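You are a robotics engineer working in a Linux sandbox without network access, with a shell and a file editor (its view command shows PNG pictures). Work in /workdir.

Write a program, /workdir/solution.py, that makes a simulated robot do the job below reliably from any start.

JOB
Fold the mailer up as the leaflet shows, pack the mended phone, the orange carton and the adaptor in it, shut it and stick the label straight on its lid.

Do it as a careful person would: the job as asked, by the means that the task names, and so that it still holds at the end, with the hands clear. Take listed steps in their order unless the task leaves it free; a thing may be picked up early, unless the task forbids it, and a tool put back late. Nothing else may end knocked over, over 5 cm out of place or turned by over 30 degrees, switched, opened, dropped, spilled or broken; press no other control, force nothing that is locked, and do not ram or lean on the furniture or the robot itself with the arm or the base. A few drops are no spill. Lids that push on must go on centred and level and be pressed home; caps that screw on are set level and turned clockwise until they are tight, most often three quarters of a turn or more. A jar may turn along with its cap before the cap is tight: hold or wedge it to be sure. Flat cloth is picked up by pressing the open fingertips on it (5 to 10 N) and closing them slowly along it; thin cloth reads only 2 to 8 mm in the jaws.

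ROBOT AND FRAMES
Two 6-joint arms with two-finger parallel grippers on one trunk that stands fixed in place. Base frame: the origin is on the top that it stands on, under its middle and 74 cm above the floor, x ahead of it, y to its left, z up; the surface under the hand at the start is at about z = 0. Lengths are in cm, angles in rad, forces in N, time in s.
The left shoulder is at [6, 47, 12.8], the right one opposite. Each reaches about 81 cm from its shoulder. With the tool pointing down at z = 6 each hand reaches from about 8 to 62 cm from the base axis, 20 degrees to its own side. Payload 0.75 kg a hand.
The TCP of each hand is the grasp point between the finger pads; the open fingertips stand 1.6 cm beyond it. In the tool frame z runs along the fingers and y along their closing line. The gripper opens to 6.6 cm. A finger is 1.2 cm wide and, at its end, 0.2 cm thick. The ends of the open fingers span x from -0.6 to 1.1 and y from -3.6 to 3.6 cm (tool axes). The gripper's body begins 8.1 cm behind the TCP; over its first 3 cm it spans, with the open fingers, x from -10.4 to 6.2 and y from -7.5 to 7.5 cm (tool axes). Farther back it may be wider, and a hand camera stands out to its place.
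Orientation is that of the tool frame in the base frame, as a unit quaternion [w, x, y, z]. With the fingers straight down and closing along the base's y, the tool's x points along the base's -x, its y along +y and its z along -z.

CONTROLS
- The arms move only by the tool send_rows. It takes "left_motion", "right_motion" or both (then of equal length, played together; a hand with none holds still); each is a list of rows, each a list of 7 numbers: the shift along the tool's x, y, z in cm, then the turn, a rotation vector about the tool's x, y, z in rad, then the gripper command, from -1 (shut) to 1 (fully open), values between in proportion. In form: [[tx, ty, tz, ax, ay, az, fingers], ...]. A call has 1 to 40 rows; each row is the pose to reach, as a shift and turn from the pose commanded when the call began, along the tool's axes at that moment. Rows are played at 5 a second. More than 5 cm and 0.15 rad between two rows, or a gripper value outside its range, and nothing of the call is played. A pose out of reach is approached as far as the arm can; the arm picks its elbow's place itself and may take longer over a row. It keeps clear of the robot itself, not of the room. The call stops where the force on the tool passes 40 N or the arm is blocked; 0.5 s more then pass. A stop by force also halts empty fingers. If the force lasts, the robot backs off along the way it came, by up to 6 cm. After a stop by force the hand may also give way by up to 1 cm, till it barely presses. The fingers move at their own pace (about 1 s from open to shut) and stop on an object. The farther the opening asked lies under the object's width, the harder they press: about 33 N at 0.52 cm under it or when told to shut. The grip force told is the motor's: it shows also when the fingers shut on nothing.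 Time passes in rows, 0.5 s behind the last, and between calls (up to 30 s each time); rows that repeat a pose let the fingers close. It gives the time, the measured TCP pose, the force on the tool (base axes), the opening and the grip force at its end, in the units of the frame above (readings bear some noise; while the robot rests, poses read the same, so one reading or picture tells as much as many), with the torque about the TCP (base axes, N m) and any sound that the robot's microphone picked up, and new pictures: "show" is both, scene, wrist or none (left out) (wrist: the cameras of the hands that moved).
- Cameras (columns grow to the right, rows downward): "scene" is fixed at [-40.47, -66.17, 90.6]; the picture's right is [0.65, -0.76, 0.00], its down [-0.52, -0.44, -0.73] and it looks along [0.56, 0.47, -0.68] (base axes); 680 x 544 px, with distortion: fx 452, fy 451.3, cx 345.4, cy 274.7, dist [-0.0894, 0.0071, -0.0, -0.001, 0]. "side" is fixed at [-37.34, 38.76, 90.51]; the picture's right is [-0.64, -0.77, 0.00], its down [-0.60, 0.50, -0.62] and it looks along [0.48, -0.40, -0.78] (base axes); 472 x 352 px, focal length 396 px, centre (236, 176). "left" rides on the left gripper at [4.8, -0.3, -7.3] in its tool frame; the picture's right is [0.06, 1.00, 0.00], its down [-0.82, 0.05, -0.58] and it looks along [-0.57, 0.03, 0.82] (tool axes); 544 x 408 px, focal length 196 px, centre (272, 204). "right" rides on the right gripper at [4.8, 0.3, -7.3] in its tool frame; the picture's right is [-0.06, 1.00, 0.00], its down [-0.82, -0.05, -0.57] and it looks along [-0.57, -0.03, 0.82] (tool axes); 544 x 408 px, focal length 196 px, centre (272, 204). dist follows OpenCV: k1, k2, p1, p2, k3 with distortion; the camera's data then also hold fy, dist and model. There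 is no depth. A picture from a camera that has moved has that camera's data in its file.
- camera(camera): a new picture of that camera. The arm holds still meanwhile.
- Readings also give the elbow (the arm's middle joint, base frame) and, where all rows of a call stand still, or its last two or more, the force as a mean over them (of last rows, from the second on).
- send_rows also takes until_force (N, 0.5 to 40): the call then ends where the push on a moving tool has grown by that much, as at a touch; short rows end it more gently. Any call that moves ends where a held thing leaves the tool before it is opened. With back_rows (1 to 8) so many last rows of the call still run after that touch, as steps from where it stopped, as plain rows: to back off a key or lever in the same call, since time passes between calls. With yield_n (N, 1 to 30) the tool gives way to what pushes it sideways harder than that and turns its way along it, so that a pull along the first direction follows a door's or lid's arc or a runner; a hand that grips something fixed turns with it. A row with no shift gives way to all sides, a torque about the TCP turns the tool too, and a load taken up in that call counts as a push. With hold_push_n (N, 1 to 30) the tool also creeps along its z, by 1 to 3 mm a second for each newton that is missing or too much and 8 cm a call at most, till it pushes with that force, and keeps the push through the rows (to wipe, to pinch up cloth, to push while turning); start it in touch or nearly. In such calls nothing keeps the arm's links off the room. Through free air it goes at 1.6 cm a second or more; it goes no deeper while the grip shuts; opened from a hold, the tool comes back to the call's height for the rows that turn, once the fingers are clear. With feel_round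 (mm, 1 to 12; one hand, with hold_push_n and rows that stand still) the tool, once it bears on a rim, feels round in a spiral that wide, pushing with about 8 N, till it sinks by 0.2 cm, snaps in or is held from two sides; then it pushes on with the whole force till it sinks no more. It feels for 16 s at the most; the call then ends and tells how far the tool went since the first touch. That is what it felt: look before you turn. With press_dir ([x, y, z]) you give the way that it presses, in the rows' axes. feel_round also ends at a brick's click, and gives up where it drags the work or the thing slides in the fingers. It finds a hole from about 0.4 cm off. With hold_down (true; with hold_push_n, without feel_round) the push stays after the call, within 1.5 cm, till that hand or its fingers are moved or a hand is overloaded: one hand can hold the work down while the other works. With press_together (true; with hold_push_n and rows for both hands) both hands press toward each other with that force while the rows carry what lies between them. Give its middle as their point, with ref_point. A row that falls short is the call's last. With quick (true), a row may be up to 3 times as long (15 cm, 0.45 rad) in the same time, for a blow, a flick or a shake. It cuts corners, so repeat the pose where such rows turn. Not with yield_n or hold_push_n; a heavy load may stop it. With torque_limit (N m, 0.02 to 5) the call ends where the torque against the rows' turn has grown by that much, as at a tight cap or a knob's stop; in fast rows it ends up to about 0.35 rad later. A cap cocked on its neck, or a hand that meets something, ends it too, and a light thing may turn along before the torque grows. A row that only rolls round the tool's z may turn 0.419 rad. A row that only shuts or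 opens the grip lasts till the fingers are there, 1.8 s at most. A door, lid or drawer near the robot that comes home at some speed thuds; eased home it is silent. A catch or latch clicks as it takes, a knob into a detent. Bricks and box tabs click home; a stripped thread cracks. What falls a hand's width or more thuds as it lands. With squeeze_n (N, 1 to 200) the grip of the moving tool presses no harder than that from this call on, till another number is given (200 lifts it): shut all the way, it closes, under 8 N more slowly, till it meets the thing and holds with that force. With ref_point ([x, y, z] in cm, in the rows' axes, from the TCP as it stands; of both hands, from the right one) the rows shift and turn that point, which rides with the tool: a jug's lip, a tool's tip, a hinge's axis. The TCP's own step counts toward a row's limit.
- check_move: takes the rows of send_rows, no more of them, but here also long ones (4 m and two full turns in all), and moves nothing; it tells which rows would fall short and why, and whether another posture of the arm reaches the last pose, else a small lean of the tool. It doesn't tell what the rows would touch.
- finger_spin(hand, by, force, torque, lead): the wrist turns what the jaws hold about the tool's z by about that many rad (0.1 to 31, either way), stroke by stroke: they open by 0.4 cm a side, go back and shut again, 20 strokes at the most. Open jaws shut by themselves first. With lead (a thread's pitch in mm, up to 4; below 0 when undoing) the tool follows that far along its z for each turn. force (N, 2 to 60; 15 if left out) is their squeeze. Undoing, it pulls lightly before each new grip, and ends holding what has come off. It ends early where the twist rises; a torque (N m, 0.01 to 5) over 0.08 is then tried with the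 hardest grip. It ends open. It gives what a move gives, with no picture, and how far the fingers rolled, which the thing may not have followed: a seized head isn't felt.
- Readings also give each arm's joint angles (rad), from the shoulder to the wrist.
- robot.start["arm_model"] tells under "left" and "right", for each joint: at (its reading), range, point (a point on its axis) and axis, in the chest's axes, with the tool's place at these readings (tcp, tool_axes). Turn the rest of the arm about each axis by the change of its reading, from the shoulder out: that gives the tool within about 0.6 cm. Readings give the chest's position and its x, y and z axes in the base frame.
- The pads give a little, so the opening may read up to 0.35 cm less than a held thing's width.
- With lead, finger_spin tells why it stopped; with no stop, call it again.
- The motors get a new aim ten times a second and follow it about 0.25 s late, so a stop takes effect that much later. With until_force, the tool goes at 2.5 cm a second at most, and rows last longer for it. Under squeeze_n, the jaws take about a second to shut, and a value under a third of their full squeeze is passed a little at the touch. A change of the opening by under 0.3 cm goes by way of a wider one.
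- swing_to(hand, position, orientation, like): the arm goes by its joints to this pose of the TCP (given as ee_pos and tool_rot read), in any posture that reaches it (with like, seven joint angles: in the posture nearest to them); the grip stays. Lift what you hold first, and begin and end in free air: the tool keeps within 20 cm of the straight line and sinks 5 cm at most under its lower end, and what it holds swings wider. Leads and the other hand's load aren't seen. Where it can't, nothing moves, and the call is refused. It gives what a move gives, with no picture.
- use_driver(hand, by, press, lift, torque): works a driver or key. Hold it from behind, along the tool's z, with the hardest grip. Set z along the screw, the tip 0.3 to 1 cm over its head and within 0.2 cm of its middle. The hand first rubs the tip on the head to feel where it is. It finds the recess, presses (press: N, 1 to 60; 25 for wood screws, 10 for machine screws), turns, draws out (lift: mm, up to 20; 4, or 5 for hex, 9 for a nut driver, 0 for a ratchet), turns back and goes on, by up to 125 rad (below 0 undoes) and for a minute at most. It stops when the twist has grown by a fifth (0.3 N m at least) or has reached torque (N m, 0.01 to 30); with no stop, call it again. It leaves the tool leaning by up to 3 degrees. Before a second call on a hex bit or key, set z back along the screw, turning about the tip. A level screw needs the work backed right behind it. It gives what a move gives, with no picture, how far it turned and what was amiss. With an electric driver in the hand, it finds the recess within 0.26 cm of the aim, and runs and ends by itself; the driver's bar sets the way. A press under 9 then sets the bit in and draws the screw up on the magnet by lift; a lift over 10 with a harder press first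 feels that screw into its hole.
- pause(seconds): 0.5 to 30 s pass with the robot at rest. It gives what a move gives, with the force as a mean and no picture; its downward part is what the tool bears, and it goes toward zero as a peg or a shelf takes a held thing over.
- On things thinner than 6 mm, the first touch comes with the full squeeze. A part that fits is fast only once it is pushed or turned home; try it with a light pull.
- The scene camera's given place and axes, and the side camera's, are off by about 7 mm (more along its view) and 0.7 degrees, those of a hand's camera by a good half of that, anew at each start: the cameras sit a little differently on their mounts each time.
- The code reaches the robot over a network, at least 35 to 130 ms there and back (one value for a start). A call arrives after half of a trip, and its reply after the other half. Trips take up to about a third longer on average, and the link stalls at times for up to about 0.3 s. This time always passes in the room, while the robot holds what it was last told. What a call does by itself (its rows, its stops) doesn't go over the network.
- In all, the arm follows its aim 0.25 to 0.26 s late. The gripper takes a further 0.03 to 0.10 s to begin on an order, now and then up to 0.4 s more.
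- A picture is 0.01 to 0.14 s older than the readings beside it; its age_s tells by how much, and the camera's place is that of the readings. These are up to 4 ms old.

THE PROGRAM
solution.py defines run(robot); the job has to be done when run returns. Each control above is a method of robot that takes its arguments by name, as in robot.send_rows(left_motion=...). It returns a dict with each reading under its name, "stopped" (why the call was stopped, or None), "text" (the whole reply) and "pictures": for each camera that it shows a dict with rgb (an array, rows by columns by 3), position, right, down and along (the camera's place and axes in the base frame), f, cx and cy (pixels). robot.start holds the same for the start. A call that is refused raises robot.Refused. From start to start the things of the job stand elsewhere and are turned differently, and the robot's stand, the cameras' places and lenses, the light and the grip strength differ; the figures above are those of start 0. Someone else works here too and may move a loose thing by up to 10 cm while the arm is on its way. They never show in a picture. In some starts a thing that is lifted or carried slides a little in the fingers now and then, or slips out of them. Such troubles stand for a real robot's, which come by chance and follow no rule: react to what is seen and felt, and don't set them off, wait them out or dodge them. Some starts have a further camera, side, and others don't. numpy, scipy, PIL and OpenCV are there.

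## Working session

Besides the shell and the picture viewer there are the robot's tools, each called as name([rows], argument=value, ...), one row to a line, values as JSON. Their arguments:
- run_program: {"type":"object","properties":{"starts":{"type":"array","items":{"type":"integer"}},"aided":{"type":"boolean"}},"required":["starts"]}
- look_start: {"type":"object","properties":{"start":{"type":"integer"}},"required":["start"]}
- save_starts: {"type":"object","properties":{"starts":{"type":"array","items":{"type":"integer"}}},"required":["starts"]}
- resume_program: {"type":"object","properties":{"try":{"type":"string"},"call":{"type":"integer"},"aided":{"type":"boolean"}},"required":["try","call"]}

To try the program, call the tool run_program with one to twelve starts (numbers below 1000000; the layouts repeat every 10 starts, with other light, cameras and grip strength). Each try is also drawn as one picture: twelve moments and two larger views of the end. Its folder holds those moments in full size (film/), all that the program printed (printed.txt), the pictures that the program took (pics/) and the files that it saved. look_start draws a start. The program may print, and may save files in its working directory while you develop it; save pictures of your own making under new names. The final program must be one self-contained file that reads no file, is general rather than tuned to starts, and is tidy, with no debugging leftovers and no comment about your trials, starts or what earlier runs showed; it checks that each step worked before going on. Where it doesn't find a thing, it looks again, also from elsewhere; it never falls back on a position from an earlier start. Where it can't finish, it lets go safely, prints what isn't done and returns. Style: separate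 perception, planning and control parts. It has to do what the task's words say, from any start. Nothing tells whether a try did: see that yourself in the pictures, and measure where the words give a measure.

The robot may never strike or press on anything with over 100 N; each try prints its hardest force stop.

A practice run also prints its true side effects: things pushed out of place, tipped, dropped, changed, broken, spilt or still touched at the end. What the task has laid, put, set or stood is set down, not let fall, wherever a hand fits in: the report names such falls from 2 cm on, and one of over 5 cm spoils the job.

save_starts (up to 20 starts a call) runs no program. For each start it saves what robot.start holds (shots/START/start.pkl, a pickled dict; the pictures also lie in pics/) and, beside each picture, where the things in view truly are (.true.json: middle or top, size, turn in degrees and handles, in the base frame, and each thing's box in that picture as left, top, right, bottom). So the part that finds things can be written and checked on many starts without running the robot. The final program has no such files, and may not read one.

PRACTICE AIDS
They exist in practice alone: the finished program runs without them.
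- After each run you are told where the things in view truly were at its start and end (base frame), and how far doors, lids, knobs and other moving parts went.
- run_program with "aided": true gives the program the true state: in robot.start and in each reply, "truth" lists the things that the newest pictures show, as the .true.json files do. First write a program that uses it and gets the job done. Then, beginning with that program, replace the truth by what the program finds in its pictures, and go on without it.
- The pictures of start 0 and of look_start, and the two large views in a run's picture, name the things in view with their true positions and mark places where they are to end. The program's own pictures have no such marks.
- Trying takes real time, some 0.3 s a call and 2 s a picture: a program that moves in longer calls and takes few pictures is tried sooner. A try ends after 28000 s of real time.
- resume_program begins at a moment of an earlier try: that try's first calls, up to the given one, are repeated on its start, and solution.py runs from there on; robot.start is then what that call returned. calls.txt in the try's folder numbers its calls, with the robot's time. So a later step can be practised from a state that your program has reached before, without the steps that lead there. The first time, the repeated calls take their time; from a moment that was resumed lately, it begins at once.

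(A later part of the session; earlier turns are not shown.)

run_program(starts=[300,301,302,303,304,305,306,307,308,309], aided=false)

```text
start 300: the program ran to its end; ended at 762 s after 554 calls; force stops 0; side effects: none; picture: runs/130_start300/film.png
truly, at the start (base frame, cm): mailer middle [14.5, -9.0, 0.2], turned -95.0 degrees; mended phone middle [5.2, 25.9, 0.8], turned -93.0 degrees; mailer inside top [14.9, -9.0, 0.3], turned -95.0 degrees; orange carton middle [20.1, 32.6, 0.8], turned -87.0 degrees; adaptor middle [17.3, 22.6, 1.1], turned -102.0 degrees; label middle [29.2, -42.6, 7.5], turned -127.0 degrees; mailer lid middle [33.7, -10.6, 0.2], turned to -0.0 degrees (shut 90.0, open 0.0); mailer tuck flap middle [42.8, -11.3, 0.2], turned to -0.0 degrees (shut 90.0, open 0.0); mailer back wall middle [24.2, -9.8, 0.2], turned to -0.0 degrees (shut 90.0, open 0.0); mailer right lid wing middle [32.7, -22.4, 0.2], turned to 0.0 degrees (shut 90.0, open 0.0); mailer left lid wing middle [34.7, 1.3, 0.2], turned to 0.0 degrees (shut 90.0, open 0.0); mailer right back ear middle [23.0, -22.5, 0.2], turned to 0.0 degrees (shut 90.0, open 0.0); mailer left back ear middle [25.1, 3.0, 0.2], turned to 0.0 degrees (shut 90.0, open 0.0); mailer left inner wall middle [16.3, 12.6, 0.2], turned to 0.0 degrees (shut 90.0, open 0.0); mailer right outer wall middle [13.3, -22.8, 0.2], turned to 0.0 degrees (shut 90.0, open 0.0); mailer left wall top middle [15.9, 8.8, 0.2], turned to 0.0 degrees (shut 90.0, open 0.0)
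truly, at the end (base frame, cm): mailer middle [28.3, 2.4, 0.2], turned -90.0 degrees; label middle [28.5, 2.5, 7.2], turned -90.0 degrees; mailer left wall top middle [28.4, 12.4, 7.3], turned to 83.1 degrees (shut 90.0, open 0.0); label feeder middle [32.2, -44.9, 3.8], turned -127.0 degrees; mailer left outer wall middle [28.4, 12.7, 3.7], turned to 89.7 degrees (shut 90.0, open 0.0); mailer left front ear middle [24.6, 12.4, 3.9], turned to 89.9 degrees (shut 90.0, open 0.0); mailer left lid wing middle [28.5, 11.5, 4.4], turned to 92.2 degrees (shut 90.0, open 0.0); mailer left inner wall middle [28.4, 12.0, 3.8], turned to 96.3 degrees (shut 90.0, open 0.0); mailer right wall top middle [28.3, -7.6, 7.3], turned to 81.5 degrees (shut 90.0, open 0.0); mailer right outer wall middle [28.3, -8.0, 3.7], turned to 89.7 degrees (shut 90.0, open 0.0); mailer right front ear middle [24.6, -7.6, 3.9], turned to 89.9 degrees (shut 90.0, open 0.0); mailer right inner wall middle [28.3, -7.2, 3.9], turned to 97.9 degrees (shut 90.0, open 0.0); mailer lid middle [28.4, 2.4, 7.0], turned to 91.1 degrees (shut 90.0, open 0.0); mailer tuck flap middle [22.4, 2.4, 3.6], turned to 88.4 degrees (shut 90.0, open 0.0); mailer front wall middle [21.8, 2.4, 3.7], turned to 83.7 degrees (shut 90.0, open 0.0); mailer back wall middle [34.4, 2.4, 3.7], turned to 91.1 degrees (shut 90.0, open 0.0)
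truly, parts that move: mailer lid turns from 90 (shut) to 0 (open) degrees: -0 at the start, -11.8 to 91.2 on the way, 91.1 at the end; mailer tuck flap turns from 90 (shut) to 0 (open) degrees: -0 at the start, -0 to 109 on the way, 88.4 at the end; mailer back wall turns from 90 (shut) to 0 (open) degrees: -0 at the start, -0 to 137.5 on the way, 91.1 at the end; mailer right lid wing turns from 90 (shut) to 0 (open) degrees: 0 at the start, 0 to 171.9 on the way, 90.3 at the end; mailer left lid wing turns from 90 (shut) to 0 (open) degrees: 0 at the start, 0 to 172 on the way, 92.2 at the end; mailer right back ear turns from 90 (shut) to 0 (open) degrees: 0 at the start, -101.5 to 167.1 on the way, 89.6 at the end; mailer left back ear turns from 90 (shut) to 0 (open) degrees: 0 at the start, -5.4 to 165.3 on the way, 89.7 at the end; mailer left inner wall turns from 90 (shut) to 0 (open) degrees: 0 at the start, -0.1 to 109.8 on the way, 96.3 at the end
The mailer is folded, packed, shut and labelled.

start 301: the program ran to its end; ended at 820 s after 571 calls; force stops 0; side effects: none; picture: runs/130_start301/film.png
truly, at the start (base frame, cm): mailer middle [22.3, -12.7, 0.2], turned -68.0 degrees; mended phone middle [5.1, 24.5, 0.8], turned -90.0 degrees; mailer inside top [22.7, -12.5, 0.3], turned -68.0 degrees; orange carton middle [21.1, 25.7, 0.8], turned -109.0 degrees; adaptor middle [26.9, 18.1, 1.1], turned -100.0 degrees; label middle [26.1, -48.7, 7.5], turned -98.0 degrees; mailer left lid wing middle [35.7, 5.6, 0.2], turned to 0.0 degrees (shut 90.0, open 0.0); mailer back wall middle [31.3, -9.0, 0.2], turned to -0.0 degrees (shut 90.0, open 0.0); mailer right back ear middle [35.9, -20.9, 0.2], turned to 0.0 degrees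 (shut 90.0, open 0.0); mailer left back ear middle [26.4, 2.8, 0.2], turned to 0.0 degrees (shut 90.0, open 0.0); mailer right outer wall middle [27.5, -25.5, 0.2], turned to 0.0 degrees (shut 90.0, open 0.0); mailer right lid wing middle [44.6, -16.4, 0.2], turned to 0.0 degrees (shut 90.0, open 0.0); mailer lid middle [40.1, -5.4, 0.2], turned to -0.0 degrees (shut 90.0, open 0.0); mailer right wall top middle [29.0, -29.1, 0.2], turned to 0.0 degrees (shut 90.0, open 0.0); mailer right inner wall middle [30.4, -32.7, 0.2], turned to 0.0 degrees (shut 90.0, open 0.0); mailer left inner wall middle [14.2, 7.4, 0.2], turned to 0.0 degrees (shut 90.0, open 0.0)
truly, at the end (base frame, cm): mailer middle [28.1, 2.5, 0.2], turned -89.0 degrees; label middle [28.2, 2.5, 7.2], turned -90.0 degrees; mailer left wall top middle [28.0, 12.6, 7.3], turned to 82.1 degrees (shut 90.0, open 0.0); mailer left outer wall middle [28.0, 12.9, 3.7], turned to 89.7 degrees (shut 90.0, open 0.0); mailer left lid wing middle [28.1, 11.5, 4.4], turned to 95.4 degrees (shut 90.0, open 0.0); mailer left inner wall middle [28.0, 12.2, 3.8], turned to 97.3 degrees (shut 90.0, open 0.0); mailer right wall top middle [28.2, -7.5, 7.3], turned to 81.6 degrees (shut 90.0, open 0.0); label feeder middle [29.9, -49.2, 3.8], turned -98.0 degrees; mailer right outer wall middle [28.2, -7.8, 3.7], turned to 89.7 degrees (shut 90.0, open 0.0); mailer right front ear middle [24.5, -7.5, 3.9], turned to 89.6 degrees (shut 90.0, open 0.0); mailer right inner wall middle [28.2, -7.1, 3.9], turned to 97.8 degrees (shut 90.0, open 0.0); mailer lid middle [28.2, 2.5, 7.0], turned to 91.1 degrees (shut 90.0, open 0.0); mailer tuck flap middle [22.2, 2.5, 3.6], turned to 88.4 degrees (shut 90.0, open 0.0);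 mailer front wall middle [21.6, 2.5, 3.7], turned to 83.8 degrees (shut 90.0, open 0.0); mailer back wall middle [34.2, 2.6, 3.7], turned to 91.1 degrees (shut 90.0, open 0.0); leaflet middle [51.7, -51.3, 13.3], turned -86.0 degrees
truly, parts that move: mailer left lid wing turns from 90 (shut) to 0 (open) degrees: 0 at the start, 0 to 172 on the way, 95.4 at the end; mailer back wall turns from 90 (shut) to 0 (open) degrees: -0 at the start, -0 to 138.1 on the way, 91.1 at the end; mailer right back ear turns from 90 (shut) to 0 (open) degrees: 0 at the start, -101.1 to 170.5 on the way, 89.7 at the end; mailer left back ear turns from 90 (shut) to 0 (open) degrees: 0 at the start, -6.3 to 166.2 on the way, 89.7 at the end; mailer right outer wall turns from 90 (shut) to 0 (open) degrees: 0 at the start, 0 to 90.4 on the way, 89.7 at the end; mailer right lid wing turns from 90 (shut) to 0 (open) degrees: 0 at the start, 0 to 172 on the way, 93.6 at the end; mailer lid turns from 90 (shut) to 0 (open) degrees: -0 at the start, -12.3 to 91.2 on the way, 91.1 at the end; mailer right wall top turns from 90 (shut) to 0 (open) degrees: 0 at the start, -0.1 to 89.8 on the way, 81.6 at the end
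The mailer is folded, packed, shut and labelled.

start 302: the program ran to its end; ended at 766 s after 579 calls; force stops 0; side effects: none; picture: runs/130_start302/film.png
truly, at the start (base frame, cm): mailer middle [19.9, -4.8, 0.2], turned -102.0 degrees; mended phone middle [6.2, 21.9, 0.8], turned -108.0 degrees; mailer inside top [20.3, -4.9, 0.3], turned -102.0 degrees; orange carton middle [6.2, 33.3, 0.8], turned -110.0 degrees; adaptor middle [27.7, 23.9, 1.1], turned -108.0 degrees; label middle [24.0, -46.6, 7.5], turned -78.0 degrees; mailer back wall middle [29.4, -6.9, 0.2], turned to -0.0 degrees (shut 90.0, open 0.0); mailer right back ear middle [26.6, -19.3, 0.2], turned to 0.0 degrees (shut 90.0, open 0.0); mailer lid middle [38.7, -8.9, 0.2], turned to -0.0 degrees (shut 90.0, open 0.0); mailer left inner wall middle [24.6, 16.3, 0.2], turned to 0.0 degrees (shut 90.0, open 0.0); mailer right outer wall middle [17.0, -18.4, 0.2], turned to 0.0 degrees (shut 90.0, open 0.0); mailer right lid wing middle [36.2, -20.5, 0.2], turned to 0.0 degrees (shut 90.0, open 0.0); mailer left wall top middle [23.7, 12.5, 0.2], turned to 0.0 degrees (shut 90.0, open 0.0); mailer left back ear middle [32.0, 5.6, 0.2], turned to 0.0 degrees (shut 90.0, open 0.0); mailer right wall top middle [16.1, -22.2, 0.2], turned to 0.0 degrees (shut 90.0, open 0.0); mailer left outer wall middle [22.9, 8.7, 0.2], turned to 0.0 degrees (shut 90.0, open 0.0)
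truly, at the end (base frame, cm): label middle [26.7, -46.0, 7.5], turned -78.0 degrees; mailer left wall top middle [28.4, 12.0, 7.3], turned to 83.6 degrees (shut 90.0, open 0.0); label feeder middle [27.7, -45.8, 3.8], turned -78.0 degrees; mailer left outer wall middle [28.4, 12.3, 3.7], turned to 89.6 degrees (shut 90.0, open 0.0); mailer left front ear middle [24.7, 12.0, 3.8], turned to 89.8 degrees (shut 90.0, open 0.0); mailer left lid wing middle [28.7, 10.9, 4.4], turned to 95.2 degrees (shut 90.0, open 0.0); mailer left inner wall middle [28.4, 11.6, 3.8], turned to 95.7 degrees (shut 90.0, open 0.0); mailer right wall top middle [28.5, -8.1, 7.3], turned to 80.4 degrees (shut 90.0, open 0.0); mailer right outer wall middle [28.5, -8.4, 3.7], turned to 89.7 degrees (shut 90.0, open 0.0); mailer right front ear middle [24.7, -8.1, 3.8], turned to 89.5 degrees (shut 90.0, open 0.0); mailer lid middle [28.6, 2.0, 7.0], turned to 92.3 degrees (shut 90.0, open 0.0); leaflet middle [49.4, -51.1, 13.3], turned -83.0 degrees; mailer tuck flap middle [22.6, 2.0, 3.6], turned to 87.1 degrees (shut 90.0, open 0.0); mailer front wall middle [21.9, 2.0, 3.7], turned to 83.9 degrees (shut 90.0, open 0.0); brown tape roll middle [54.5, 40.0, 2.4], turned -90.0 degrees
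truly, parts that move: mailer back wall turns from 90 (shut) to 0 (open) degrees: -0 at the start, -0 to 137.7 on the way, 89.9 at the end; mailer right back ear turns from 90 (shut) to 0 (open) degrees: 0 at the start, -101.9 to 167.6 on the way, 89.5 at the end; mailer lid turns from 90 (shut) to 0 (open) degrees: -0 at the start, -12.4 to 92.3 on the way, 92.3 at the end; mailer left inner wall turns from 90 (shut) to 0 (open) degrees: 0 at the start, 0 to 109.8 on the way, 95.7 at the end; mailer right outer wall turns from 90 (shut) to 0 (open) degrees: 0 at the start, -2.4 to 90.5 on the way, 89.7 at the end; mailer right lid wing turns from 90 (shut) to 0 (open) degrees: 0 at the start, 0 to 167 on the way, 90.4 at the end; mailer left wall top turns from 90 (shut) to 0 (open) degrees: 0 at the start, -0.1 to 92 on the way, 83.6 at the end; mailer left back ear turns from 90 (shut) to 0 (open) degrees: 0 at the start, -5.6 to 167.1 on the way, 89.7 at the end
take the label: not yet as it should be.
take the label: the label is not where it was.
take the label: the label is not where it was.
take the label: the label is not where it was.
Given up, as 4 tries did not do it. Not done: take the label; lay the label on the lid; stick the label down, straight.

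start 303: the program ran to its end; ended at 820 s after 559 calls; force stops 0; side effects: none; picture: runs/130_start303/film.png
truly, at the start (base frame, cm): mailer middle [16.6, -5.7, 0.2], turned -101.0 degrees; mended phone middle [4.4, 19.4, 0.8], turned -62.0 degrees; mailer inside top [17.0, -5.8, 0.3], turned -101.0 degrees; orange carton middle [26.3, 31.7, 0.8], turned -95.0 degrees; adaptor middle [20.0, 24.0, 1.1], turned -110.0 degrees; label middle [26.4, -45.7, 7.5], turned -69.0 degrees; mailer lid middle [35.5, -9.5, 0.2], turned to -0.0 degrees (shut 90.0, open 0.0); mailer back wall middle [26.2, -7.6, 0.2], turned to -0.0 degrees (shut 90.0, open 0.0); mailer right lid wing middle [33.2, -21.1, 0.2], turned to 0.0 degrees (shut 90.0, open 0.0); mailer tuck flap middle [44.5, -11.3, 0.2], turned to -0.0 degrees (shut 90.0, open 0.0); mailer right back ear middle [23.5, -20.1, 0.2], turned to 0.0 degrees (shut 90.0, open 0.0); mailer left lid wing middle [37.9, 2.1, 0.2], turned to 0.0 degrees (shut 90.0, open 0.0); mailer left back ear middle [28.5, 4.9, 0.2], turned to 0.0 degrees (shut 90.0, open 0.0); mailer left inner wall middle [20.9, 15.5, 0.2], turned to 0.0 degrees (shut 90.0, open 0.0); mailer left wall top middle [20.2, 11.7, 0.2], turned to 0.0 degrees (shut 90.0, open 0.0); mailer left outer wall middle [19.4, 7.9, 0.2], turned to 0.0 degrees (shut 90.0, open 0.0)
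truly, at the end (base frame, cm): mailer middle [27.7, 2.7, 0.2], turned -90.0 degrees; label middle [28.1, 2.9, 7.2], turned -90.0 degrees; mailer left wall top middle [27.7, 12.7, 7.3], turned to 82.0 degrees (shut 90.0, open 0.0); label feeder middle [30.0, -44.4, 3.8], turned -69.0 degrees; mailer left outer wall middle [27.7, 13.0, 3.7], turned to 89.7 degrees (shut 90.0, open 0.0); mailer left front ear middle [23.9, 12.7, 3.9], turned to 89.5 degrees (shut 90.0, open 0.0); mailer left lid wing middle [27.8, 11.7, 4.4], turned to 95.3 degrees (shut 90.0, open 0.0); mailer left inner wall middle [27.7, 12.3, 3.9], turned to 97.3 degrees (shut 90.0, open 0.0); mailer right wall top middle [27.7, -7.3, 7.3], turned to 81.9 degrees (shut 90.0, open 0.0); mailer right outer wall middle [27.7, -7.7, 3.7], turned to 89.7 degrees (shut 90.0, open 0.0); mailer right front ear middle [23.9, -7.3, 3.9], turned to 89.5 degrees (shut 90.0, open 0.0); mailer right inner wall middle [27.7, -6.9, 3.9], turned to 97.4 degrees (shut 90.0, open 0.0); mailer lid middle [27.7, 2.7, 7.0], turned to 91.1 degrees (shut 90.0, open 0.0); leaflet middle [51.8, -48.1, 13.3], turned -92.0 degrees; mailer tuck flap middle [21.8, 2.7, 3.6], turned to 88.4 degrees (shut 90.0, open 0.0); mailer front wall middle [21.2, 2.7, 3.7], turned to 83.8 degrees (shut 90.0, open 0.0)
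truly, parts that move: mailer lid turns from 90 (shut) to 0 (open) degrees: -0 at the start, -14.5 to 91.2 on the way, 91.1 at the end; mailer back wall turns from 90 (shut) to 0 (open) degrees: -0 at the start, -0 to 137.8 on the way, 91.1 at the end; mailer right lid wing turns from 90 (shut) to 0 (open) degrees: 0 at the start, 0 to 172 on the way, 89.8 at the end; mailer tuck flap turns from 90 (shut) to 0 (open) degrees: -0 at the start, -0 to 108.6 on the way, 88.4 at the end; mailer right back ear turns from 90 (shut) to 0 (open) degrees: 0 at the start, -101.6 to 168.1 on the way, 89.7 at the end; mailer left lid wing turns from 90 (shut) to 0 (open) degrees: 0 at the start, 0 to 172 on the way, 95.3 at the end; mailer left back ear turns from 90 (shut) to 0 (open) degrees: 0 at the start, -5.8 to 167.7 on the way, 89.7 at the end; mailer left inner wall turns from 90 (shut) to 0 (open) degrees: 0 at the start, -0.1 to 110.1 on the way, 97.3 at the end
The mailer is folded, packed, shut and labelled.

start 304: the program ran to its end; ended at 846 s after 581 calls; force stops 0; side effects: none; picture: runs/130_start304/film.png
truly, at the start (base frame, cm): mailer middle [17.5, -6.2, 0.2], turned -90.0 degrees; mended phone middle [5.6, 23.2, 0.8], turned -80.0 degrees; mailer inside top [17.9, -6.2, 0.3], turned -90.0 degrees; orange carton middle [15.2, 32.7, 0.8], turned -48.0 degrees; adaptor middle [33.2, 15.6, 1.1], turned -78.0 degrees; label middle [29.4, -33.5, 7.5], turned -90.0 degrees; mailer back wall middle [27.3, -6.2, 0.2], turned to -0.0 degrees (shut 90.0, open 0.0); mailer right back ear middle [27.1, -18.9, 0.2], turned to 0.0 degrees (shut 90.0, open 0.0); mailer lid middle [36.8, -6.2, 0.2], turned to -0.0 degrees (shut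 90.0, open 0.0); mailer right lid wing middle [36.8, -18.0, 0.2], turned to 0.0 degrees (shut 90.0, open 0.0); mailer right outer wall middle [17.5, -20.1, 0.2], turned to 0.0 degrees (shut 90.0, open 0.0); mailer left back ear middle [27.1, 6.6, 0.2], turned to 0.0 degrees (shut 90.0, open 0.0); mailer right wall top middle [17.5, -23.9, 0.2], turned to 0.0 degrees (shut 90.0, open 0.0); mailer left lid wing middle [36.8, 5.7, 0.2], turned to 0.0 degrees (shut 90.0, open 0.0); mailer tuck flap middle [46.0, -6.2, 0.2], turned to -0.0 degrees (shut 90.0, open 0.0); mailer front wall middle [7.9, -6.1, 0.2], turned to 0.0 degrees (shut 90.0, open 0.0)
truly, at the end (base frame, cm): mailer middle [27.8, 2.3, 0.2], turned -89.0 degrees; label middle [28.1, 2.2, 7.2], turned -90.0 degrees; label feeder middle [33.2, -33.4, 3.8], turned -90.0 degrees; mailer left wall top middle [27.7, 12.3, 7.3], turned to 81.9 degrees (shut 90.0, open 0.0); mailer left outer wall middle [27.7, 12.6, 3.7], turned to 89.7 degrees (shut 90.0, open 0.0); mailer left inner wall middle [27.7, 11.9, 3.9], turned to 97.5 degrees (shut 90.0, open 0.0); mailer left lid wing middle [27.8, 11.2, 4.4], turned to 95.8 degrees (shut 90.0, open 0.0); mailer right wall top middle [28.0, -7.8, 7.3], turned to 87.5 degrees (shut 90.0, open 0.0); mailer right outer wall middle [28.0, -8.1, 3.7], turned to 89.6 degrees (shut 90.0, open 0.0); mailer right front ear middle [24.3, -7.8, 3.8], turned to 89.5 degrees (shut 90.0, open 0.0); mailer right inner wall middle [28.0, -7.4, 3.8], turned to 91.9 degrees (shut 90.0, open 0.0); mailer lid middle [27.9, 2.3, 7.0], turned to 91.1 degrees (shut 90.0, open 0.0); leaflet middle [51.1, -49.6, 13.3], turned -92.0 degrees; mailer tuck flap middle [21.9, 2.2, 3.6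], turned to 88.4 degrees (shut 90.0, open 0.0); mailer front wall middle [21.4, 2.2, 3.7], turned to 85.3 degrees (shut 90.0, open 0.0); mailer back wall middle [33.9, 2.3, 3.7], turned to 91.1 degrees (shut 90.0, open 0.0)
truly, parts that move: mailer back wall turns from 90 (shut) to 0 (open) degrees: -0 at the start, -0 to 137.7 on the way, 91.1 at the end; mailer right back ear turns from 90 (shut) to 0 (open) degrees: 0 at the start, -100.7 to 165.1 on the way, 89.6 at the end; mailer lid turns from 90 (shut) to 0 (open) degrees: -0 at the start, -14.2 to 91.2 on the way, 91.1 at the end; mailer right lid wing turns from 90 (shut) to 0 (open) degrees: 0 at the start, 0 to 172 on the way, 94.9 at the end; mailer right outer wall turns from 90 (shut) to 0 (open) degrees: 0 at the start, -4 to 90.4 on the way, 89.6 at the end; mailer left back ear turns from 90 (shut) to 0 (open) degrees: 0 at the start, -5.6 to 166.6 on the way, 89.5 at the end; mailer right wall top turns from 90 (shut) to 0 (open) degrees: 0 at the start, -1.7 to 90.7 on the way, 87.5 at the end; mailer left lid wing turns from 90 (shut) to 0 (open) degrees: 0 at the start, 0 to 172 on the way, 95.8 at the end
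The mailer is folded, packed, shut and labelled.

start 305: the program ran to its end; ended at 800 s after 560 calls; force stops 0; side effects: none; picture: runs/130_start305/film.png
truly, at the start (base frame, cm): mailer middle [16.9, -6.4, 0.2], turned -104.0 degrees; mended phone middle [6.3, 23.5, 0.8], turned -69.0 degrees; mailer inside top [17.2, -6.5, 0.3], turned -104.0 degrees; orange carton middle [23.7, 32.3, 0.8], turned -108.0 degrees; adaptor middle [29.1, 22.3, 1.1], turned -113.0 degrees; label middle [26.9, -36.3, 7.5], turned -99.0 degrees; mailer lid middle [35.5, -11.1, 0.2], turned to -0.0 degrees (shut 90.0, open 0.0); mailer back wall middle [26.3, -8.8, 0.2], turned to -0.0 degrees (shut 90.0, open 0.0); mailer left lid wing middle [38.4, 0.5, 0.2], turned to 0.0 degrees (shut 90.0, open 0.0); mailer tuck flap middle [44.4, -13.3, 0.2], turned to -0.0 degrees (shut 90.0, open 0.0); mailer left back ear middle [29.2, 3.6, 0.2], turned to 0.0 degrees (shut 90.0, open 0.0); mailer right lid wing middle [32.7, -22.6, 0.2], turned to 0.0 degrees (shut 90.0, open 0.0); mailer left inner wall middle [22.0, 14.5, 0.2], turned to 0.0 degrees (shut 90.0, open 0.0); mailer right back ear middle [23.1, -21.1, 0.2], turned to 0.0 degrees (shut 90.0, open 0.0); mailer left wall top middle [21.1, 10.8, 0.2], turned to 0.0 degrees (shut 90.0, open 0.0); mailer left outer wall middle [20.2, 7.0, 0.2], turned to 0.0 degrees (shut 90.0, open 0.0)
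truly, at the end (base frame, cm): mailer middle [28.1, 2.2, 0.2], turned -91.0 degrees; label middle [28.5, 2.4, 7.2], turned -91.0 degrees; label feeder middle [30.6, -36.9, 3.8], turned -98.0 degrees; mailer left wall top middle [28.2, 12.3, 7.3], turned to 79.8 degrees (shut 90.0, open 0.0); mailer left outer wall middle [28.2, 12.6, 3.7], turned to 89.7 degrees (shut 90.0, open 0.0); mailer left front ear middle [24.4, 12.3, 3.9], turned to 89.5 degrees (shut 90.0, open 0.0); mailer left inner wall middle [28.2, 11.9, 3.9], turned to 99.5 degrees (shut 90.0, open 0.0); mailer left lid wing middle [28.3, 11.2, 4.4], turned to 95.4 degrees (shut 90.0, open 0.0); mailer right wall top middle [27.9, -7.8, 7.3], turned to 81.3 degrees (shut 90.0, open 0.0); mailer right outer wall middle [27.9, -8.1, 3.7], turned to 89.7 degrees (shut 90.0, open 0.0); mailer right front ear middle [24.2, -7.7, 3.9], turned to 89.7 degrees (shut 90.0, open 0.0); mailer right inner wall middle [27.9, -7.4, 3.9], turned to 98.1 degrees (shut 90.0, open 0.0); mailer lid middle [28.1, 2.2, 7.0], turned to 91.1 degrees (shut 90.0, open 0.0); leaflet middle [50.6, -46.7, 13.3], turned -93.0 degrees; mailer tuck flap middle [22.2, 2.3, 3.6], turned to 88.4 degrees (shut 90.0, open 0.0); mailer front wall middle [21.5, 2.3, 3.7], turned to 83.7 degrees (shut 90.0, open 0.0)
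truly, parts that move: mailer lid turns from 90 (shut) to 0 (open) degrees: -0 at the start, -13.6 to 91.2 on the way, 91.1 at the end; mailer back wall turns from 90 (shut) to 0 (open) degrees: -0 at the start, -0 to 137.5 on the way, 91.1 at the end; mailer left lid wing turns from 90 (shut) to 0 (open) degrees: 0 at the start, 0 to 172 on the way, 95.4 at the end; mailer tuck flap turns from 90 (shut) to 0 (open) degrees: -0 at the start, -0.5 to 107.9 on the way, 88.4 at the end; mailer left back ear turns from 90 (shut) to 0 (open) degrees: 0 at the start, -5.2 to 167.2 on the way, 89.6 at the end; mailer right lid wing turns from 90 (shut) to 0 (open) degrees: 0 at the start, 0 to 172 on the way, 92.3 at the end; mailer left inner wall turns from 90 (shut) to 0 (open) degrees: 0 at the start, -0.1 to 110.1 on the way, 99.5 at the end; mailer right back ear turns from 90 (shut) to 0 (open) degrees: 0 at the start, -101.4 to 166.7 on the way, 89.7 at the end
The mailer is folded, packed, shut and labelled.

start 306: the program ran to its end; ended at 829 s after 574 calls; force stops 0; side effects: none; picture: runs/130_start306/film.png
truly, at the start (base frame, cm): mailer middle [20.8, -0.5, 0.2], turned -53.0 degrees; mended phone middle [2.7, 24.6, 0.8], turned -94.0 degrees; mailer inside top [21.1, -0.3, 0.3], turned -53.0 degrees; orange carton middle [20.5, 35.6, 0.8], turned -48.0 degrees; adaptor middle [17.8, 23.4, 1.1], turned -104.0 degrees; label middle [27.7, -48.2, 7.5], turned -124.0 degrees; mailer right back ear middle [36.1, -5.0, 0.2], turned to 0.0 degrees (shut 90.0, open 0.0); mailer left lid wing middle [29.2, 20.5, 0.2], turned to 0.0 degrees (shut 90.0, open 0.0); mailer right lid wing middle [43.3, 1.5, 0.2], turned to 0.0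 degrees (shut 90.0, open 0.0); mailer tuck flap middle [43.6, 16.5, 0.2], turned to -0.0 degrees (shut 90.0, open 0.0); mailer right outer wall middle [29.1, -11.7, 0.2], turned to 0.0 degrees (shut 90.0, open 0.0); mailer back wall middle [28.6, 5.3, 0.2], turned to -0.0 degrees (shut 90.0, open 0.0); mailer lid middle [36.2, 11.0, 0.2], turned to -0.0 degrees (shut 90.0, open 0.0); mailer right wall top middle [31.4, -14.8, 0.2], turned to 0.0 degrees (shut 90.0, open 0.0); mailer right inner wall middle [33.7, -17.9, 0.2], turned to 0.0 degrees (shut 90.0, open 0.0); mailer left back ear middle [20.8, 15.4, 0.2], turned to 0.0 degrees (shut 90.0, open 0.0)
truly, at the end (base frame, cm): mailer middle [27.0, 2.6, 0.2], turned -88.0 degrees; label middle [27.3, 2.7, 7.2], turned -89.0 degrees; mailer left wall top middle [26.7, 12.6, 7.3], turned to 82.2 degrees (shut 90.0, open 0.0); mailer left outer wall middle [26.7, 12.9, 3.7], turned to 89.7 degrees (shut 90.0, open 0.0); mailer left lid wing middle [26.8, 11.5, 4.4], turned to 95.5 degrees (shut 90.0, open 0.0); mailer left inner wall middle [26.7, 12.2, 3.8], turned to 97.2 degrees (shut 90.0, open 0.0); mailer right wall top middle [27.4, -7.4, 7.3], turned to 82.0 degrees (shut 90.0, open 0.0); label feeder middle [30.9, -50.3, 3.8], turned -124.0 degrees; mailer right outer wall middle [27.4, -7.7, 3.7], turned to 89.7 degrees (shut 90.0, open 0.0); mailer right front ear middle [23.7, -7.5, 3.8], turned to 89.5 degrees (shut 90.0, open 0.0); mailer right inner wall middle [27.4, -7.0, 3.9], turned to 97.3 degrees (shut 90.0, open 0.0); mailer lid middle [27.1, 2.6, 7.0], turned to 91.1 degrees (shut 90.0, open 0.0); leaflet middle [51.3, -46.6, 13.3], turned -87.0 degrees; mailer tuck flap middle [21.1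, 2.4, 3.6], turned to 88.4 degrees (shut 90.0, open 0.0); mailer front wall middle [20.5, 2.4, 3.7], turned to 84.3 degrees (shut 90.0, open 0.0); mailer back wall middle [33.1, 2.8, 3.7], turned to 91.1 degrees (shut 90.0, open 0.0)
truly, parts that move: mailer right back ear turns from 90 (shut) to 0 (open) degrees: 0 at the start, -101.5 to 166.5 on the way, 89.7 at the end; mailer left lid wing turns from 90 (shut) to 0 (open) degrees: 0 at the start, 0 to 172 on the way, 95.5 at the end; mailer right lid wing turns from 90 (shut) to 0 (open) degrees: 0 at the start, 0 to 172 on the way, 90.3 at the end; mailer tuck flap turns from 90 (shut) to 0 (open) degrees: -0 at the start, -0 to 108.7 on the way, 88.4 at the end; mailer right outer wall turns from 90 (shut) to 0 (open) degrees: 0 at the start, -0.5 to 90.6 on the way, 89.7 at the end; mailer back wall turns from 90 (shut) to 0 (open) degrees: -0 at the start, -0 to 137.3 on the way, 91.1 at the end; mailer lid turns from 90 (shut) to 0 (open) degrees: -0 at the start, -14.4 to 91.2 on the way, 91.1 at the end; mailer right wall top turns from 90 (shut) to 0 (open) degrees: 0 at the start, 0 to 89.8 on the way, 82 at the end
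The mailer is folded, packed, shut and labelled.

start 307: the program ran to its end; ended at 697 s after 526 calls; force stops 0; side effects: none; picture: runs/130_start307/film.png
truly, at the start (base frame, cm): mailer middle [16.4, -10.8, 0.2], turned -92.0 degrees; mended phone middle [5.5, 20.3, 0.8], turned -87.0 degrees; mailer inside top [16.8, -10.8, 0.3], turned -92.0 degrees; orange carton middle [19.4, 35.7, 0.8], turned -118.0 degrees; adaptor middle [18.6, 23.0, 1.1], turned -79.0 degrees; label middle [24.1, -40.2, 9.0], turned -82.0 degrees; mailer lid middle [35.6, -11.3, 0.2], turned to 0.0 degrees (shut 90.0, open 0.0); mailer back wall middle [26.1, -11.1, 0.2], turned to 0.0 degrees (shut 90.0, open 0.0); mailer right lid wing middle [35.3, -23.2, 0.2], turned to 0.0 degrees (shut 90.0, open 0.0); mailer tuck flap middle [44.8, -11.6, 0.2], turned to 0.0 degrees (shut 90.0, open 0.0); mailer left lid wing middle [36.0, 0.5, 0.2], turned to 0.0 degrees (shut 90.0, open 0.0); mailer right back ear middle [25.6, -23.8, 0.2], turned to 0.0 degrees (shut 90.0, open 0.0); mailer left back ear middle [26.3, 1.7, 0.2], turned to 0.0 degrees (shut 90.0, open 0.0); mailer right outer wall middle [16.0, -24.7, 0.2], turned to 0.0 degrees (shut 90.0, open 0.0); mailer left outer wall middle [16.7, 3.1, 0.2], turned to 0.0 degrees (shut 90.0, open 0.0); mailer right wall top middle [15.9, -28.6, 0.2], turned to 0.0 degrees (shut 90.0, open 0.0)
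truly, at the end (base frame, cm): mailer middle [28.2, 2.2, 0.2], turned -91.0 degrees; mended phone middle [27.2, 27.5, 0.8], turned 61.0 degrees; mailer inside top [28.6, 2.2, 0.3], turned -91.0 degrees; orange carton middle [19.4, 35.7, 0.8], turned -118.0 degrees; adaptor middle [32.9, 42.1, 1.1], turned -100.0 degrees; label middle [24.1, -40.2, 9.0], turned -82.0 degrees; mailer left lid wing middle [33.2, 11.2, 13.5], turned to 94.7 degrees (shut 90.0, open 0.0); label feeder middle [27.4, -39.9, 3.8], turned -82.0 degrees; mailer left wall top middle [28.4, 12.3, 7.3], turned to 81.7 degrees (shut 90.0, open 0.0); mailer right lid wing middle [33.0, -6.8, 13.5], turned to 94.9 degrees (shut 90.0, open 0.0); mailer tuck flap middle [33.9, 2.2, 21.2], turned to 54.1 degrees (shut 90.0, open 0.0); mailer left outer wall middle [28.4, 12.6, 3.7], turned to 89.6 degrees (shut 90.0, open 0.0); mailer left inner wall middle [28.4, 11.9, 3.9], turned to 97.6 degrees (shut 90.0, open 0.0); mailer right wall top middle [28.1, -7.8, 7.3], turned to 83.4 degrees (shut 90.0, open 0.0); mailer lid middle [35.7, 2.1, 13.2], turned to 0.9 degrees (shut 90.0, open 0.0); mailer right outer wall middle [28.1, -8.1, 3.7], turned to 89.6 degrees (shut 90.0, open 0.0)
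truly, parts that move: mailer lid turns from 90 (shut) to 0 (open) degrees: 0 at the start, -12.2 to 3.7 on the way, 0.9 at the end; mailer back wall turns from 90 (shut) to 0 (open) degrees: 0 at the start, 0 to 136.5 on the way, 83.8 at the end; mailer right lid wing turns from 90 (shut) to 0 (open) degrees: 0 at the start, 0 to 172 on the way, 94.9 at the end; mailer tuck flap turns from 90 (shut) to 0 (open) degrees: 0 at the start, 0 to 106.3 on the way, 54.1 at the end; mailer left lid wing turns from 90 (shut) to 0 (open) degrees: 0 at the start, 0 to 172 on the way, 94.7 at the end; mailer right back ear turns from 90 (shut) to 0 (open) degrees: 0 at the start, -101.5 to 166.5 on the way, 89.7 at the end; mailer left back ear turns from 90 (shut) to 0 (open) degrees: 0 at the start, -3.7 to 166.2 on the way, 89.5 at the end; mailer right outer wall turns from 90 (shut) to 0 (open) degrees: 0 at the start, -2.9 to 90.5 on the way, 89.6 at the end
pack the phone: the left hand has no way to [30. 15. 22.].
pack the phone: the left hand has no way to [30. 15. 22.].
pack the phone: the left hand has no way to [30. 15. 22.].
pack the phone: the left hand has no way to [30. 15. 22.].
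Given up, as 4 tries did not do it. Not done: pack the phone; pack the carton; pack the adaptor; shut the lid; take the label; lay the label on the lid; stick the label down, straight.

start 308: the program ran to its end; ended at 822 s after 588 calls; force stops 0; side effects: none; picture: runs/130_start308/film.png
truly, at the start (base frame, cm): mailer middle [17.7, -13.5, 0.2], turned -56.0 degrees; mended phone middle [4.7, 22.7, 0.8], turned -65.0 degrees; mailer inside top [18.0, -13.2, 0.3], turned -56.0 degrees; orange carton middle [19.8, 30.6, 0.8], turned -80.0 degrees; adaptor middle [25.9, 20.4, 1.1], turned -87.0 degrees; label middle [23.8, -50.4, 7.5], turned -77.0 degrees; mailer right back ear middle [32.8, -18.7, 0.2], turned to 0.0 degrees (shut 90.0, open 0.0); mailer right lid wing middle [40.3, -12.5, 0.2], turned to 0.0 degrees (shut 90.0, open 0.0); mailer right wall top middle [27.7, -28.2, 0.2], turned to 0.0 degrees (shut 90.0, open 0.0); mailer right outer wall middle [25.5, -25.0, 0.2], turned to 0.0 degrees (shut 90.0, open 0.0); mailer right inner wall middle [29.8, -31.4, 0.2], turned to 0.0 degrees (shut 90.0, open 0.0); mailer left lid wing middle [27.0, 7.2, 0.2], turned to 0.0 degrees (shut 90.0, open 0.0); mailer tuck flap middle [41.2, 2.5, 0.2], turned to -0.0 degrees (shut 90.0, open 0.0); mailer back wall middle [25.7, -8.0, 0.2], turned to -0.0 degrees (shut 90.0, open 0.0); mailer lid middle [33.6, -2.7, 0.2], turned to -0.0 degrees (shut 90.0, open 0.0); mailer right front ear middle [16.9, -29.4, 0.2], turned to -0.0 degrees (shut 90.0, open 0.0)
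truly, at the end (base frame, cm): mailer middle [28.0, 2.5, 0.2], turned -89.0 degrees; label middle [28.1, 2.5, 7.2], turned -89.0 degrees; mailer left wall top middle [27.8, 12.5, 7.3], turned to 81.2 degrees (shut 90.0, open 0.0); mailer left outer wall middle [27.8, 12.8, 3.7], turned to 89.7 degrees (shut 90.0, open 0.0); mailer left lid wing middle [27.9, 11.6, 4.4], turned to 92.5 degrees (shut 90.0, open 0.0); mailer left inner wall middle [27.8, 12.1, 3.9], turned to 98.2 degrees (shut 90.0, open 0.0); mailer right wall top middle [28.1, -7.5, 7.3], turned to 81.3 degrees (shut 90.0, open 0.0); label feeder middle [27.5, -49.5, 3.8], turned -77.0 degrees; mailer right outer wall middle [28.1, -7.9, 3.7], turned to 89.7 degrees (shut 90.0, open 0.0); mailer right front ear middle [24.4, -7.6, 3.8], turned to 89.5 degrees (shut 90.0, open 0.0); mailer right inner wall middle [28.1, -7.1, 3.9], turned to 98.1 degrees (shut 90.0, open 0.0); mailer lid middle [28.0, 2.5, 7.0], turned to 91.1 degrees (shut 90.0, open 0.0); leaflet middle [49.3, -49.2, 13.3], turned -84.0 degrees; mailer tuck flap middle [22.1, 2.4, 3.6], turned to 88.4 degrees (shut 90.0, open 0.0); mailer front wall middle [21.5, 2.4, 3.7], turned to 83.9 degrees (shut 90.0, open 0.0); mailer back wall middle [34.1, 2.6, 3.7], turned to 91.1 degrees (shut 90.0, open 0.0)
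truly, parts that move: mailer right back ear turns from 90 (shut) to 0 (open) degrees: 0 at the start, -100.8 to 167 on the way, 89.7 at the end; mailer right lid wing turns from 90 (shut) to 0 (open) degrees: 0 at the start, 0 to 172 on the way, 92.3 at the end; mailer right wall top turns from 90 (shut) to 0 (open) degrees: 0 at the start, -0.5 to 88.1 on the way, 81.3 at the end; mailer right outer wall turns from 90 (shut) to 0 (open) degrees: 0 at the start, 0 to 90.5 on the way, 89.7 at the end; mailer right inner wall turns from 90 (shut) to 0 (open) degrees: 0 at the start, -0.7 to 109.5 on the way, 98.1 at the end; mailer left lid wing turns from 90 (shut) to 0 (open) degrees: 0 at the start, 0 to 169.9 on the way, 92.5 at the end; mailer tuck flap turns from 90 (shut) to 0 (open) degrees: -0 at the start, -0 to 108 on the way, 88.4 at the end; mailer back wall turns from 90 (shut) to 0 (open) degrees: -0 at the start, -0 to 138.2 on the way, 91.1 at the end
pack the phone: a move ended early: stopped in row 3 (left hand): the held thing left the tool; the commanded pose is now the measured one.
The mailer is folded, packed, shut and labelled.

start 309: the program ran to its end; ended at 798 s after 569 calls; force stops 0; side effects: none; picture: runs/130_start309/film.png
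truly, at the start (base frame, cm): mailer middle [24.7, -4.0, 0.2], turned -118.0 degrees; mended phone middle [6.5, 25.7, 0.8], turned -79.0 degrees; mailer inside top [25.0, -4.2, 0.3], turned -118.0 degrees; orange carton middle [30.3, 26.9, 0.8], turned -83.0 degrees; adaptor middle [19.7, 19.6, 1.1], turned -99.0 degrees; label middle [26.3, -40.2, 7.5], turned -63.0 degrees; mailer back wall middle [33.3, -8.5, 0.2], turned to -0.0 degrees (shut 90.0, open 0.0); mailer lid middle [41.7, -13.0, 0.2], turned to -0.0 degrees (shut 90.0, open 0.0); mailer left back ear middle [39.1, 2.8, 0.2], turned to 0.0 degrees (shut 90.0, open 0.0); mailer left lid wing middle [47.3, -2.5, 0.2], turned to 0.0 degrees (shut 90.0, open 0.0); mailer right back ear middle [27.2, -19.7, 0.2], turned to 0.0 degrees (shut 90.0, open 0.0); mailer left inner wall middle [34.8, 15.1, 0.2], turned to 0.0 degrees (shut 90.0, open 0.0); mailer left outer wall middle [31.2, 8.3, 0.2], turned to 0.0 degrees (shut 90.0, open 0.0); mailer left wall top middle [33.0, 11.8, 0.2], turned to 0.0 degrees (shut 90.0, open 0.0); mailer right lid wing middle [36.2, -23.5, 0.2], turned to 0.0 degrees (shut 90.0, open 0.0); mailer tuck flap middle [49.8, -17.3, 0.2], turned to -0.0 degrees (shut 90.0, open 0.0)
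truly, at the end (base frame, cm): label middle [28.1, 3.0, 7.2], turned -89.0 degrees; label feeder middle [29.7, -38.5, 3.8], turned -63.0 degrees; mailer left wall top middle [27.5, 13.0, 7.3], turned to 82.0 degrees (shut 90.0, open 0.0); mailer left outer wall middle [27.5, 13.3, 3.7], turned to 89.7 degrees (shut 90.0, open 0.0); mailer left lid wing middle [27.6, 12.0, 4.4], turned to 92.8 degrees (shut 90.0, open 0.0); mailer left inner wall middle [27.5, 12.6, 3.9], turned to 97.4 degrees (shut 90.0, open 0.0); mailer right wall top middle [27.9, -7.1, 7.3], turned to 80.2 degrees (shut 90.0, open 0.0); mailer right outer wall middle [27.9, -7.4, 3.7], turned to 89.7 degrees (shut 90.0, open 0.0); mailer right front ear middle [24.1, -7.1, 3.9], turned to 89.5 degrees (shut 90.0, open 0.0); mailer right inner wall middle [27.9, -6.7, 3.9], turned to 99.1 degrees (shut 90.0, open 0.0); mailer lid middle [27.7, 3.0, 7.0], turned to 91.1 degrees (shut 90.0, open 0.0); leaflet middle [49.6, -49.1, 13.3], turned -88.0 degrees; mailer tuck flap middle [21.8, 2.8, 3.6], turned to 88.4 degrees (shut 90.0, open 0.0); mailer front wall middle [21.1, 2.8, 3.7], turned to 83.7 degrees (shut 90.0, open 0.0); mailer back wall middle [33.7, 3.1, 3.7], turned to 91.1 degrees (shut 90.0, open 0.0); brown tape roll middle [54.5, 40.0, 2.4], turned -90.0 degrees
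truly, parts that move: mailer back wall turns from 90 (shut) to 0 (open) degrees: -0 at the start, -0 to 139.5 on the way, 91.1 at the end; mailer lid turns from 90 (shut) to 0 (open) degrees: -0 at the start, -16.6 to 91.2 on the way, 91.1 at the end; mailer left back ear turns from 90 (shut) to 0 (open) degrees: 0 at the start, -9.3 to 166.1 on the way, 89.7 at the end; mailer left lid wing turns from 90 (shut) to 0 (open) degrees: 0 at the start, 0 to 169.9 on the way, 92.8 at the end; mailer right back ear turns from 90 (shut) to 0 (open) degrees: 0 at the start, -101.9 to 169.1 on the way, 89.6 at the end; mailer left inner wall turns from 90 (shut) to 0 (open) degrees: 0 at the start, -0.1 to 109.9 on the way, 97.4 at the end; mailer left outer wall turns from 90 (shut) to 0 (open) degrees: 0 at the start, 0 to 90.4 on the way, 89.7 at the end; mailer left wall top turns from 90 (shut) to 0 (open) degrees: 0 at the start, -0.1 to 91.3 on the way, 82 at the end
The mailer is folded, packed, shut and labelled.
```

View /workdir/runs/130_start307/film.png

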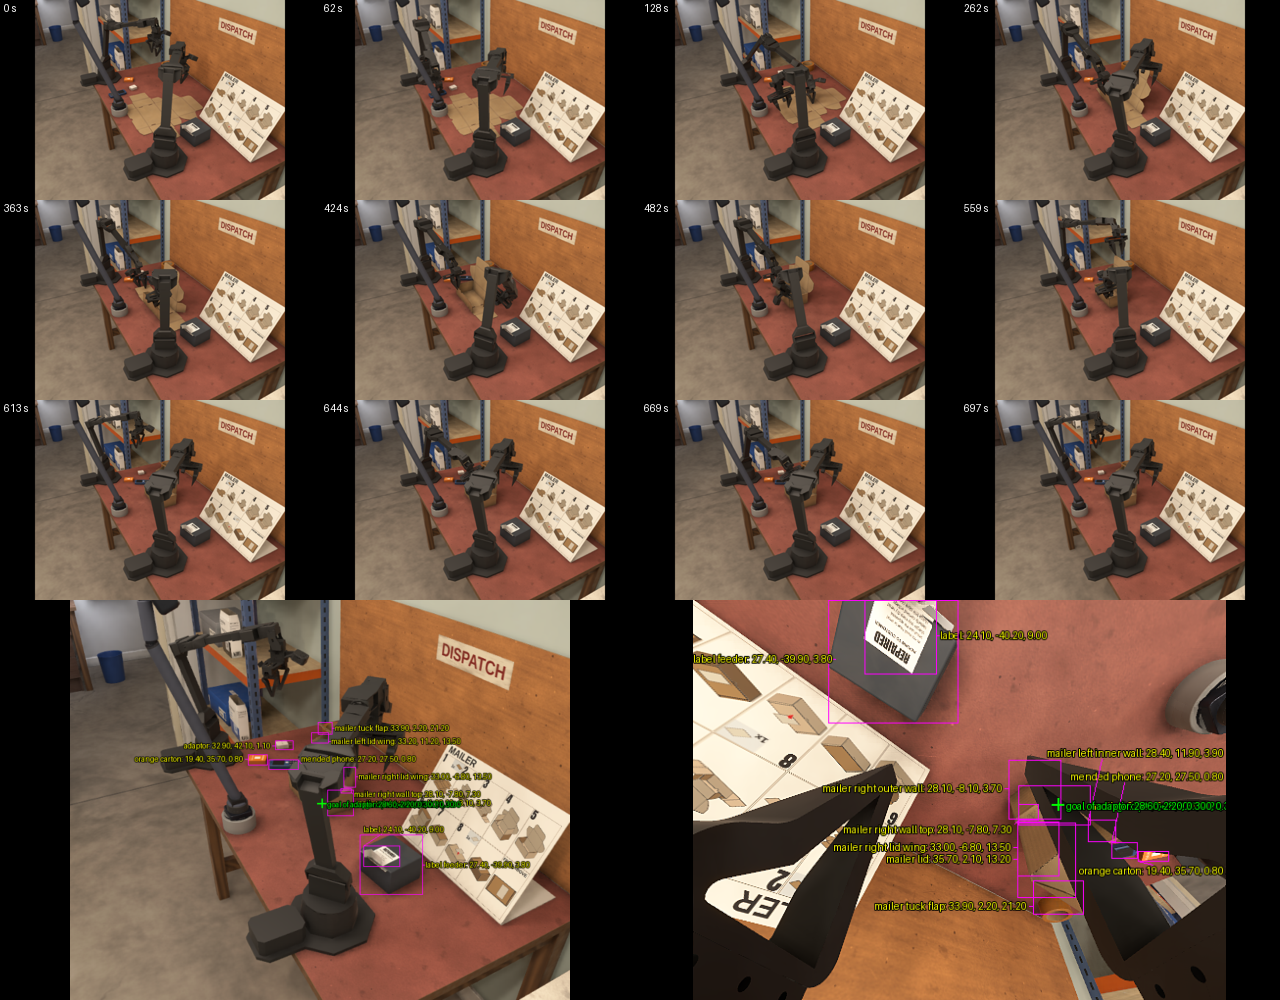

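```bash
cd /workdir; ls runs/130_start307 runs/130_start307/pics | tail -50 | tr '\n' ' '; echo; cut -c1-110 runs/130_start307/calls.txt | sed -n '425,500p'; echo; grep -c . /tmp/d2.txt; grep -v " OK .*|| $" /tmp/d2.txt | cut -c1-400
```

```text
504_side.json 504_side.png 505_left.json 505_left.png 506_right.json 506_right.png 507_scene.json 507_scene.png 508_side.json 508_side.png 510_left.json 510_left.png 512_left.json 512_left.png 514_left.json 514_left.png 521_scene.json 521_scene.png 522_side.json 522_side.png 523_left.json 523_left.png 524_right.json 524_right.png 527_scene.json 527_scene.png 528_side.json 528_side.png 529_left.json 529_left.png 530_right.json 530_right.png 531_scene.json 531_scene.png 532_side.json 532_side.png 534_left.json 534_left.png 536_left.json 536_left.png 538_left.json 538_left.png 545_scene.json 545_scene.png 546_side.json 546_side.png 547_left.json 547_left.png 548_right.json 548_right.png 
425 593.1 s send_rows
426 593.8 s send_rows
427 593.9 s camera
428 595.1 s send_rows
429 595.1 s camera
430 596.3 s send_rows
431 596.4 s camera
432 596.4 s camera
433 598.4 s send_rows
434 598.5 s camera
435 600.6 s send_rows
436 600.6 s camera
437 604.0 s send_rows
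438 604.1 s camera
439 605.3 s send_rows
440 606.8 s send_rows
441 609.2 s send_rows
442 610.2 s send_rows
443 611.6 s send_rows
444 612.8 s send_rows
445 612.8 s camera
446 612.9 s camera
447 612.9 s camera
448 613.0 s camera
449 615.5 s send_rows
450 619.1 s send_rows
451 619.1 s camera
452 619.2 s camera
453 619.2 s camera
454 619.3 s camera
455 619.8 s camera
456 619.9 s camera
457 623.7 s send_rows
458 623.7 s camera
459 625.8 s send_rows
460 625.9 s camera
461 629.3 s send_rows
462 629.3 s camera
463 630.5 s send_rows
464 631.8 s send_rows
465 634.2 s send_rows
466 635.2 s send_rows
467 636.6 s send_rows
468 637.7 s send_rows
469 637.8 s camera
470 637.9 s camera
471 637.9 s camera
472 638.0 s camera
473 640.6 s send_rows
474 644.1 s send_rows
475 644.2 s camera
476 644.2 s camera
477 644.3 s camera
478 644.4 s camera
479 644.9 s camera
480 645.0 s camera
481 648.8 s send_rows
482 648.8 s camera
483 651.0 s send_rows
484 651.0 s camera
485 654.4 s send_rows
486 654.5 s camera
487 655.6 s send_rows
488 657.0 s send_rows
489 659.4 s send_rows
490 660.3 s send_rows
491 661.7 s send_rows
492 662.9 s send_rows
493 662.9 s camera
494 663.0 s camera
495 663.0 s camera
496 663.1 s camera
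497 665.8 s send_rows
498 669.3 s send_rows
499 669.4 s camera
500 669.5 s camera

90
157 FAIL M [16. -1.] -9 F [ 26. -35.] 30 ['ad'] 28s bring the mailer to it/mailer-feeder 0.2; roll the left side ove/mailer-feeder 0.2 || pack the carton: there is no room to get at the carton. GIVEN UP pack the carton 4 tries did not do it
```

```bash
cd /workdir && ls runs/130_start307/pics | grep "left.png" | tr '\n' ' ' | tail -c 700; echo; cat > mt.py <<'EOF'
import sys,cv2,numpy as np,glob
run,cols=sys.argv[1],int(sys.argv[2]); ims=[]
for n in sys.argv[3:]:
    f=glob.glob(f'/workdir/runs/{run}/pics/{n}*.png')[0]; im=cv2.resize(cv2.imread(f),(544,408)); cv2.putText(im,n,(5,20),0,.7,(0,255,255),2); ims.append(im)
while len(ims)%cols: ims.append(ims[0]*0)
cv2.imwrite('/workdir/pics/a.png',np.vstack([np.hstack(ims[i:i+cols]) for i in range(0,len(ims),cols)]))
EOF
cut -c1-60 runs/130_start307/calls.txt | sed -n '412,426p'; cat runs/130_start307/pics/510_left.json
```

```text
3_left.png 173_left.png 179_left.png 187_left.png 196_left.png 207_left.png 212_left.png 218_left.png 228_left.png 245_left.png 254_left.png 264_left.png 275_left.png 280_left.png 287_left.png 292_left.png 303_left.png 316_left.png 321_left.png 331_left.png 340_left.png 350_left.png 361_left.png 366_left.png 373_left.png 378_left.png 389_left.png 402_left.png 421_left.png 427_left.png 435_left.png 442_left.png 447_left.png 455_left.png 457_left.png 462_left.png 464_left.png 466_left.png 475_left.png 481_left.png 486_left.png 488_left.png 490_left.png 499_left.png 505_left.png 510_left.png 512_left.png 514_left.png 523_left.png 529_left.png 534_left.png 536_left.png 538_left.png 547_left.png 
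412 581.6 s camera
413 581.6 s camera
414 581.7 s camera
415 581.8 s camera
416 584.4 s send_rows
417 584.4 s camera
418 584.5 s camera
419 584.5 s camera
420 584.6 s camera
421 585.8 s send_rows
422 587.7 s send_rows
423 588.8 s send_rows
424 591.2 s send_rows
425 593.1 s send_rows
426 593.8 s send_rows
{"position": [21.69, 29.21, 32.21], "right": [0.7205, 0.6934, 0.0094], "down": [0.6814, -0.7102, 0.1768], "along": [0.1293, -0.121, -0.9842], "f": 196.1, "cx": 272.0, "cy": 204.0, "age_s": 0.034}
```

```bash
cd /workdir && python3 mt.py 130_start307 3 455 457 462 464 466 447
```

```text
(no output)
```

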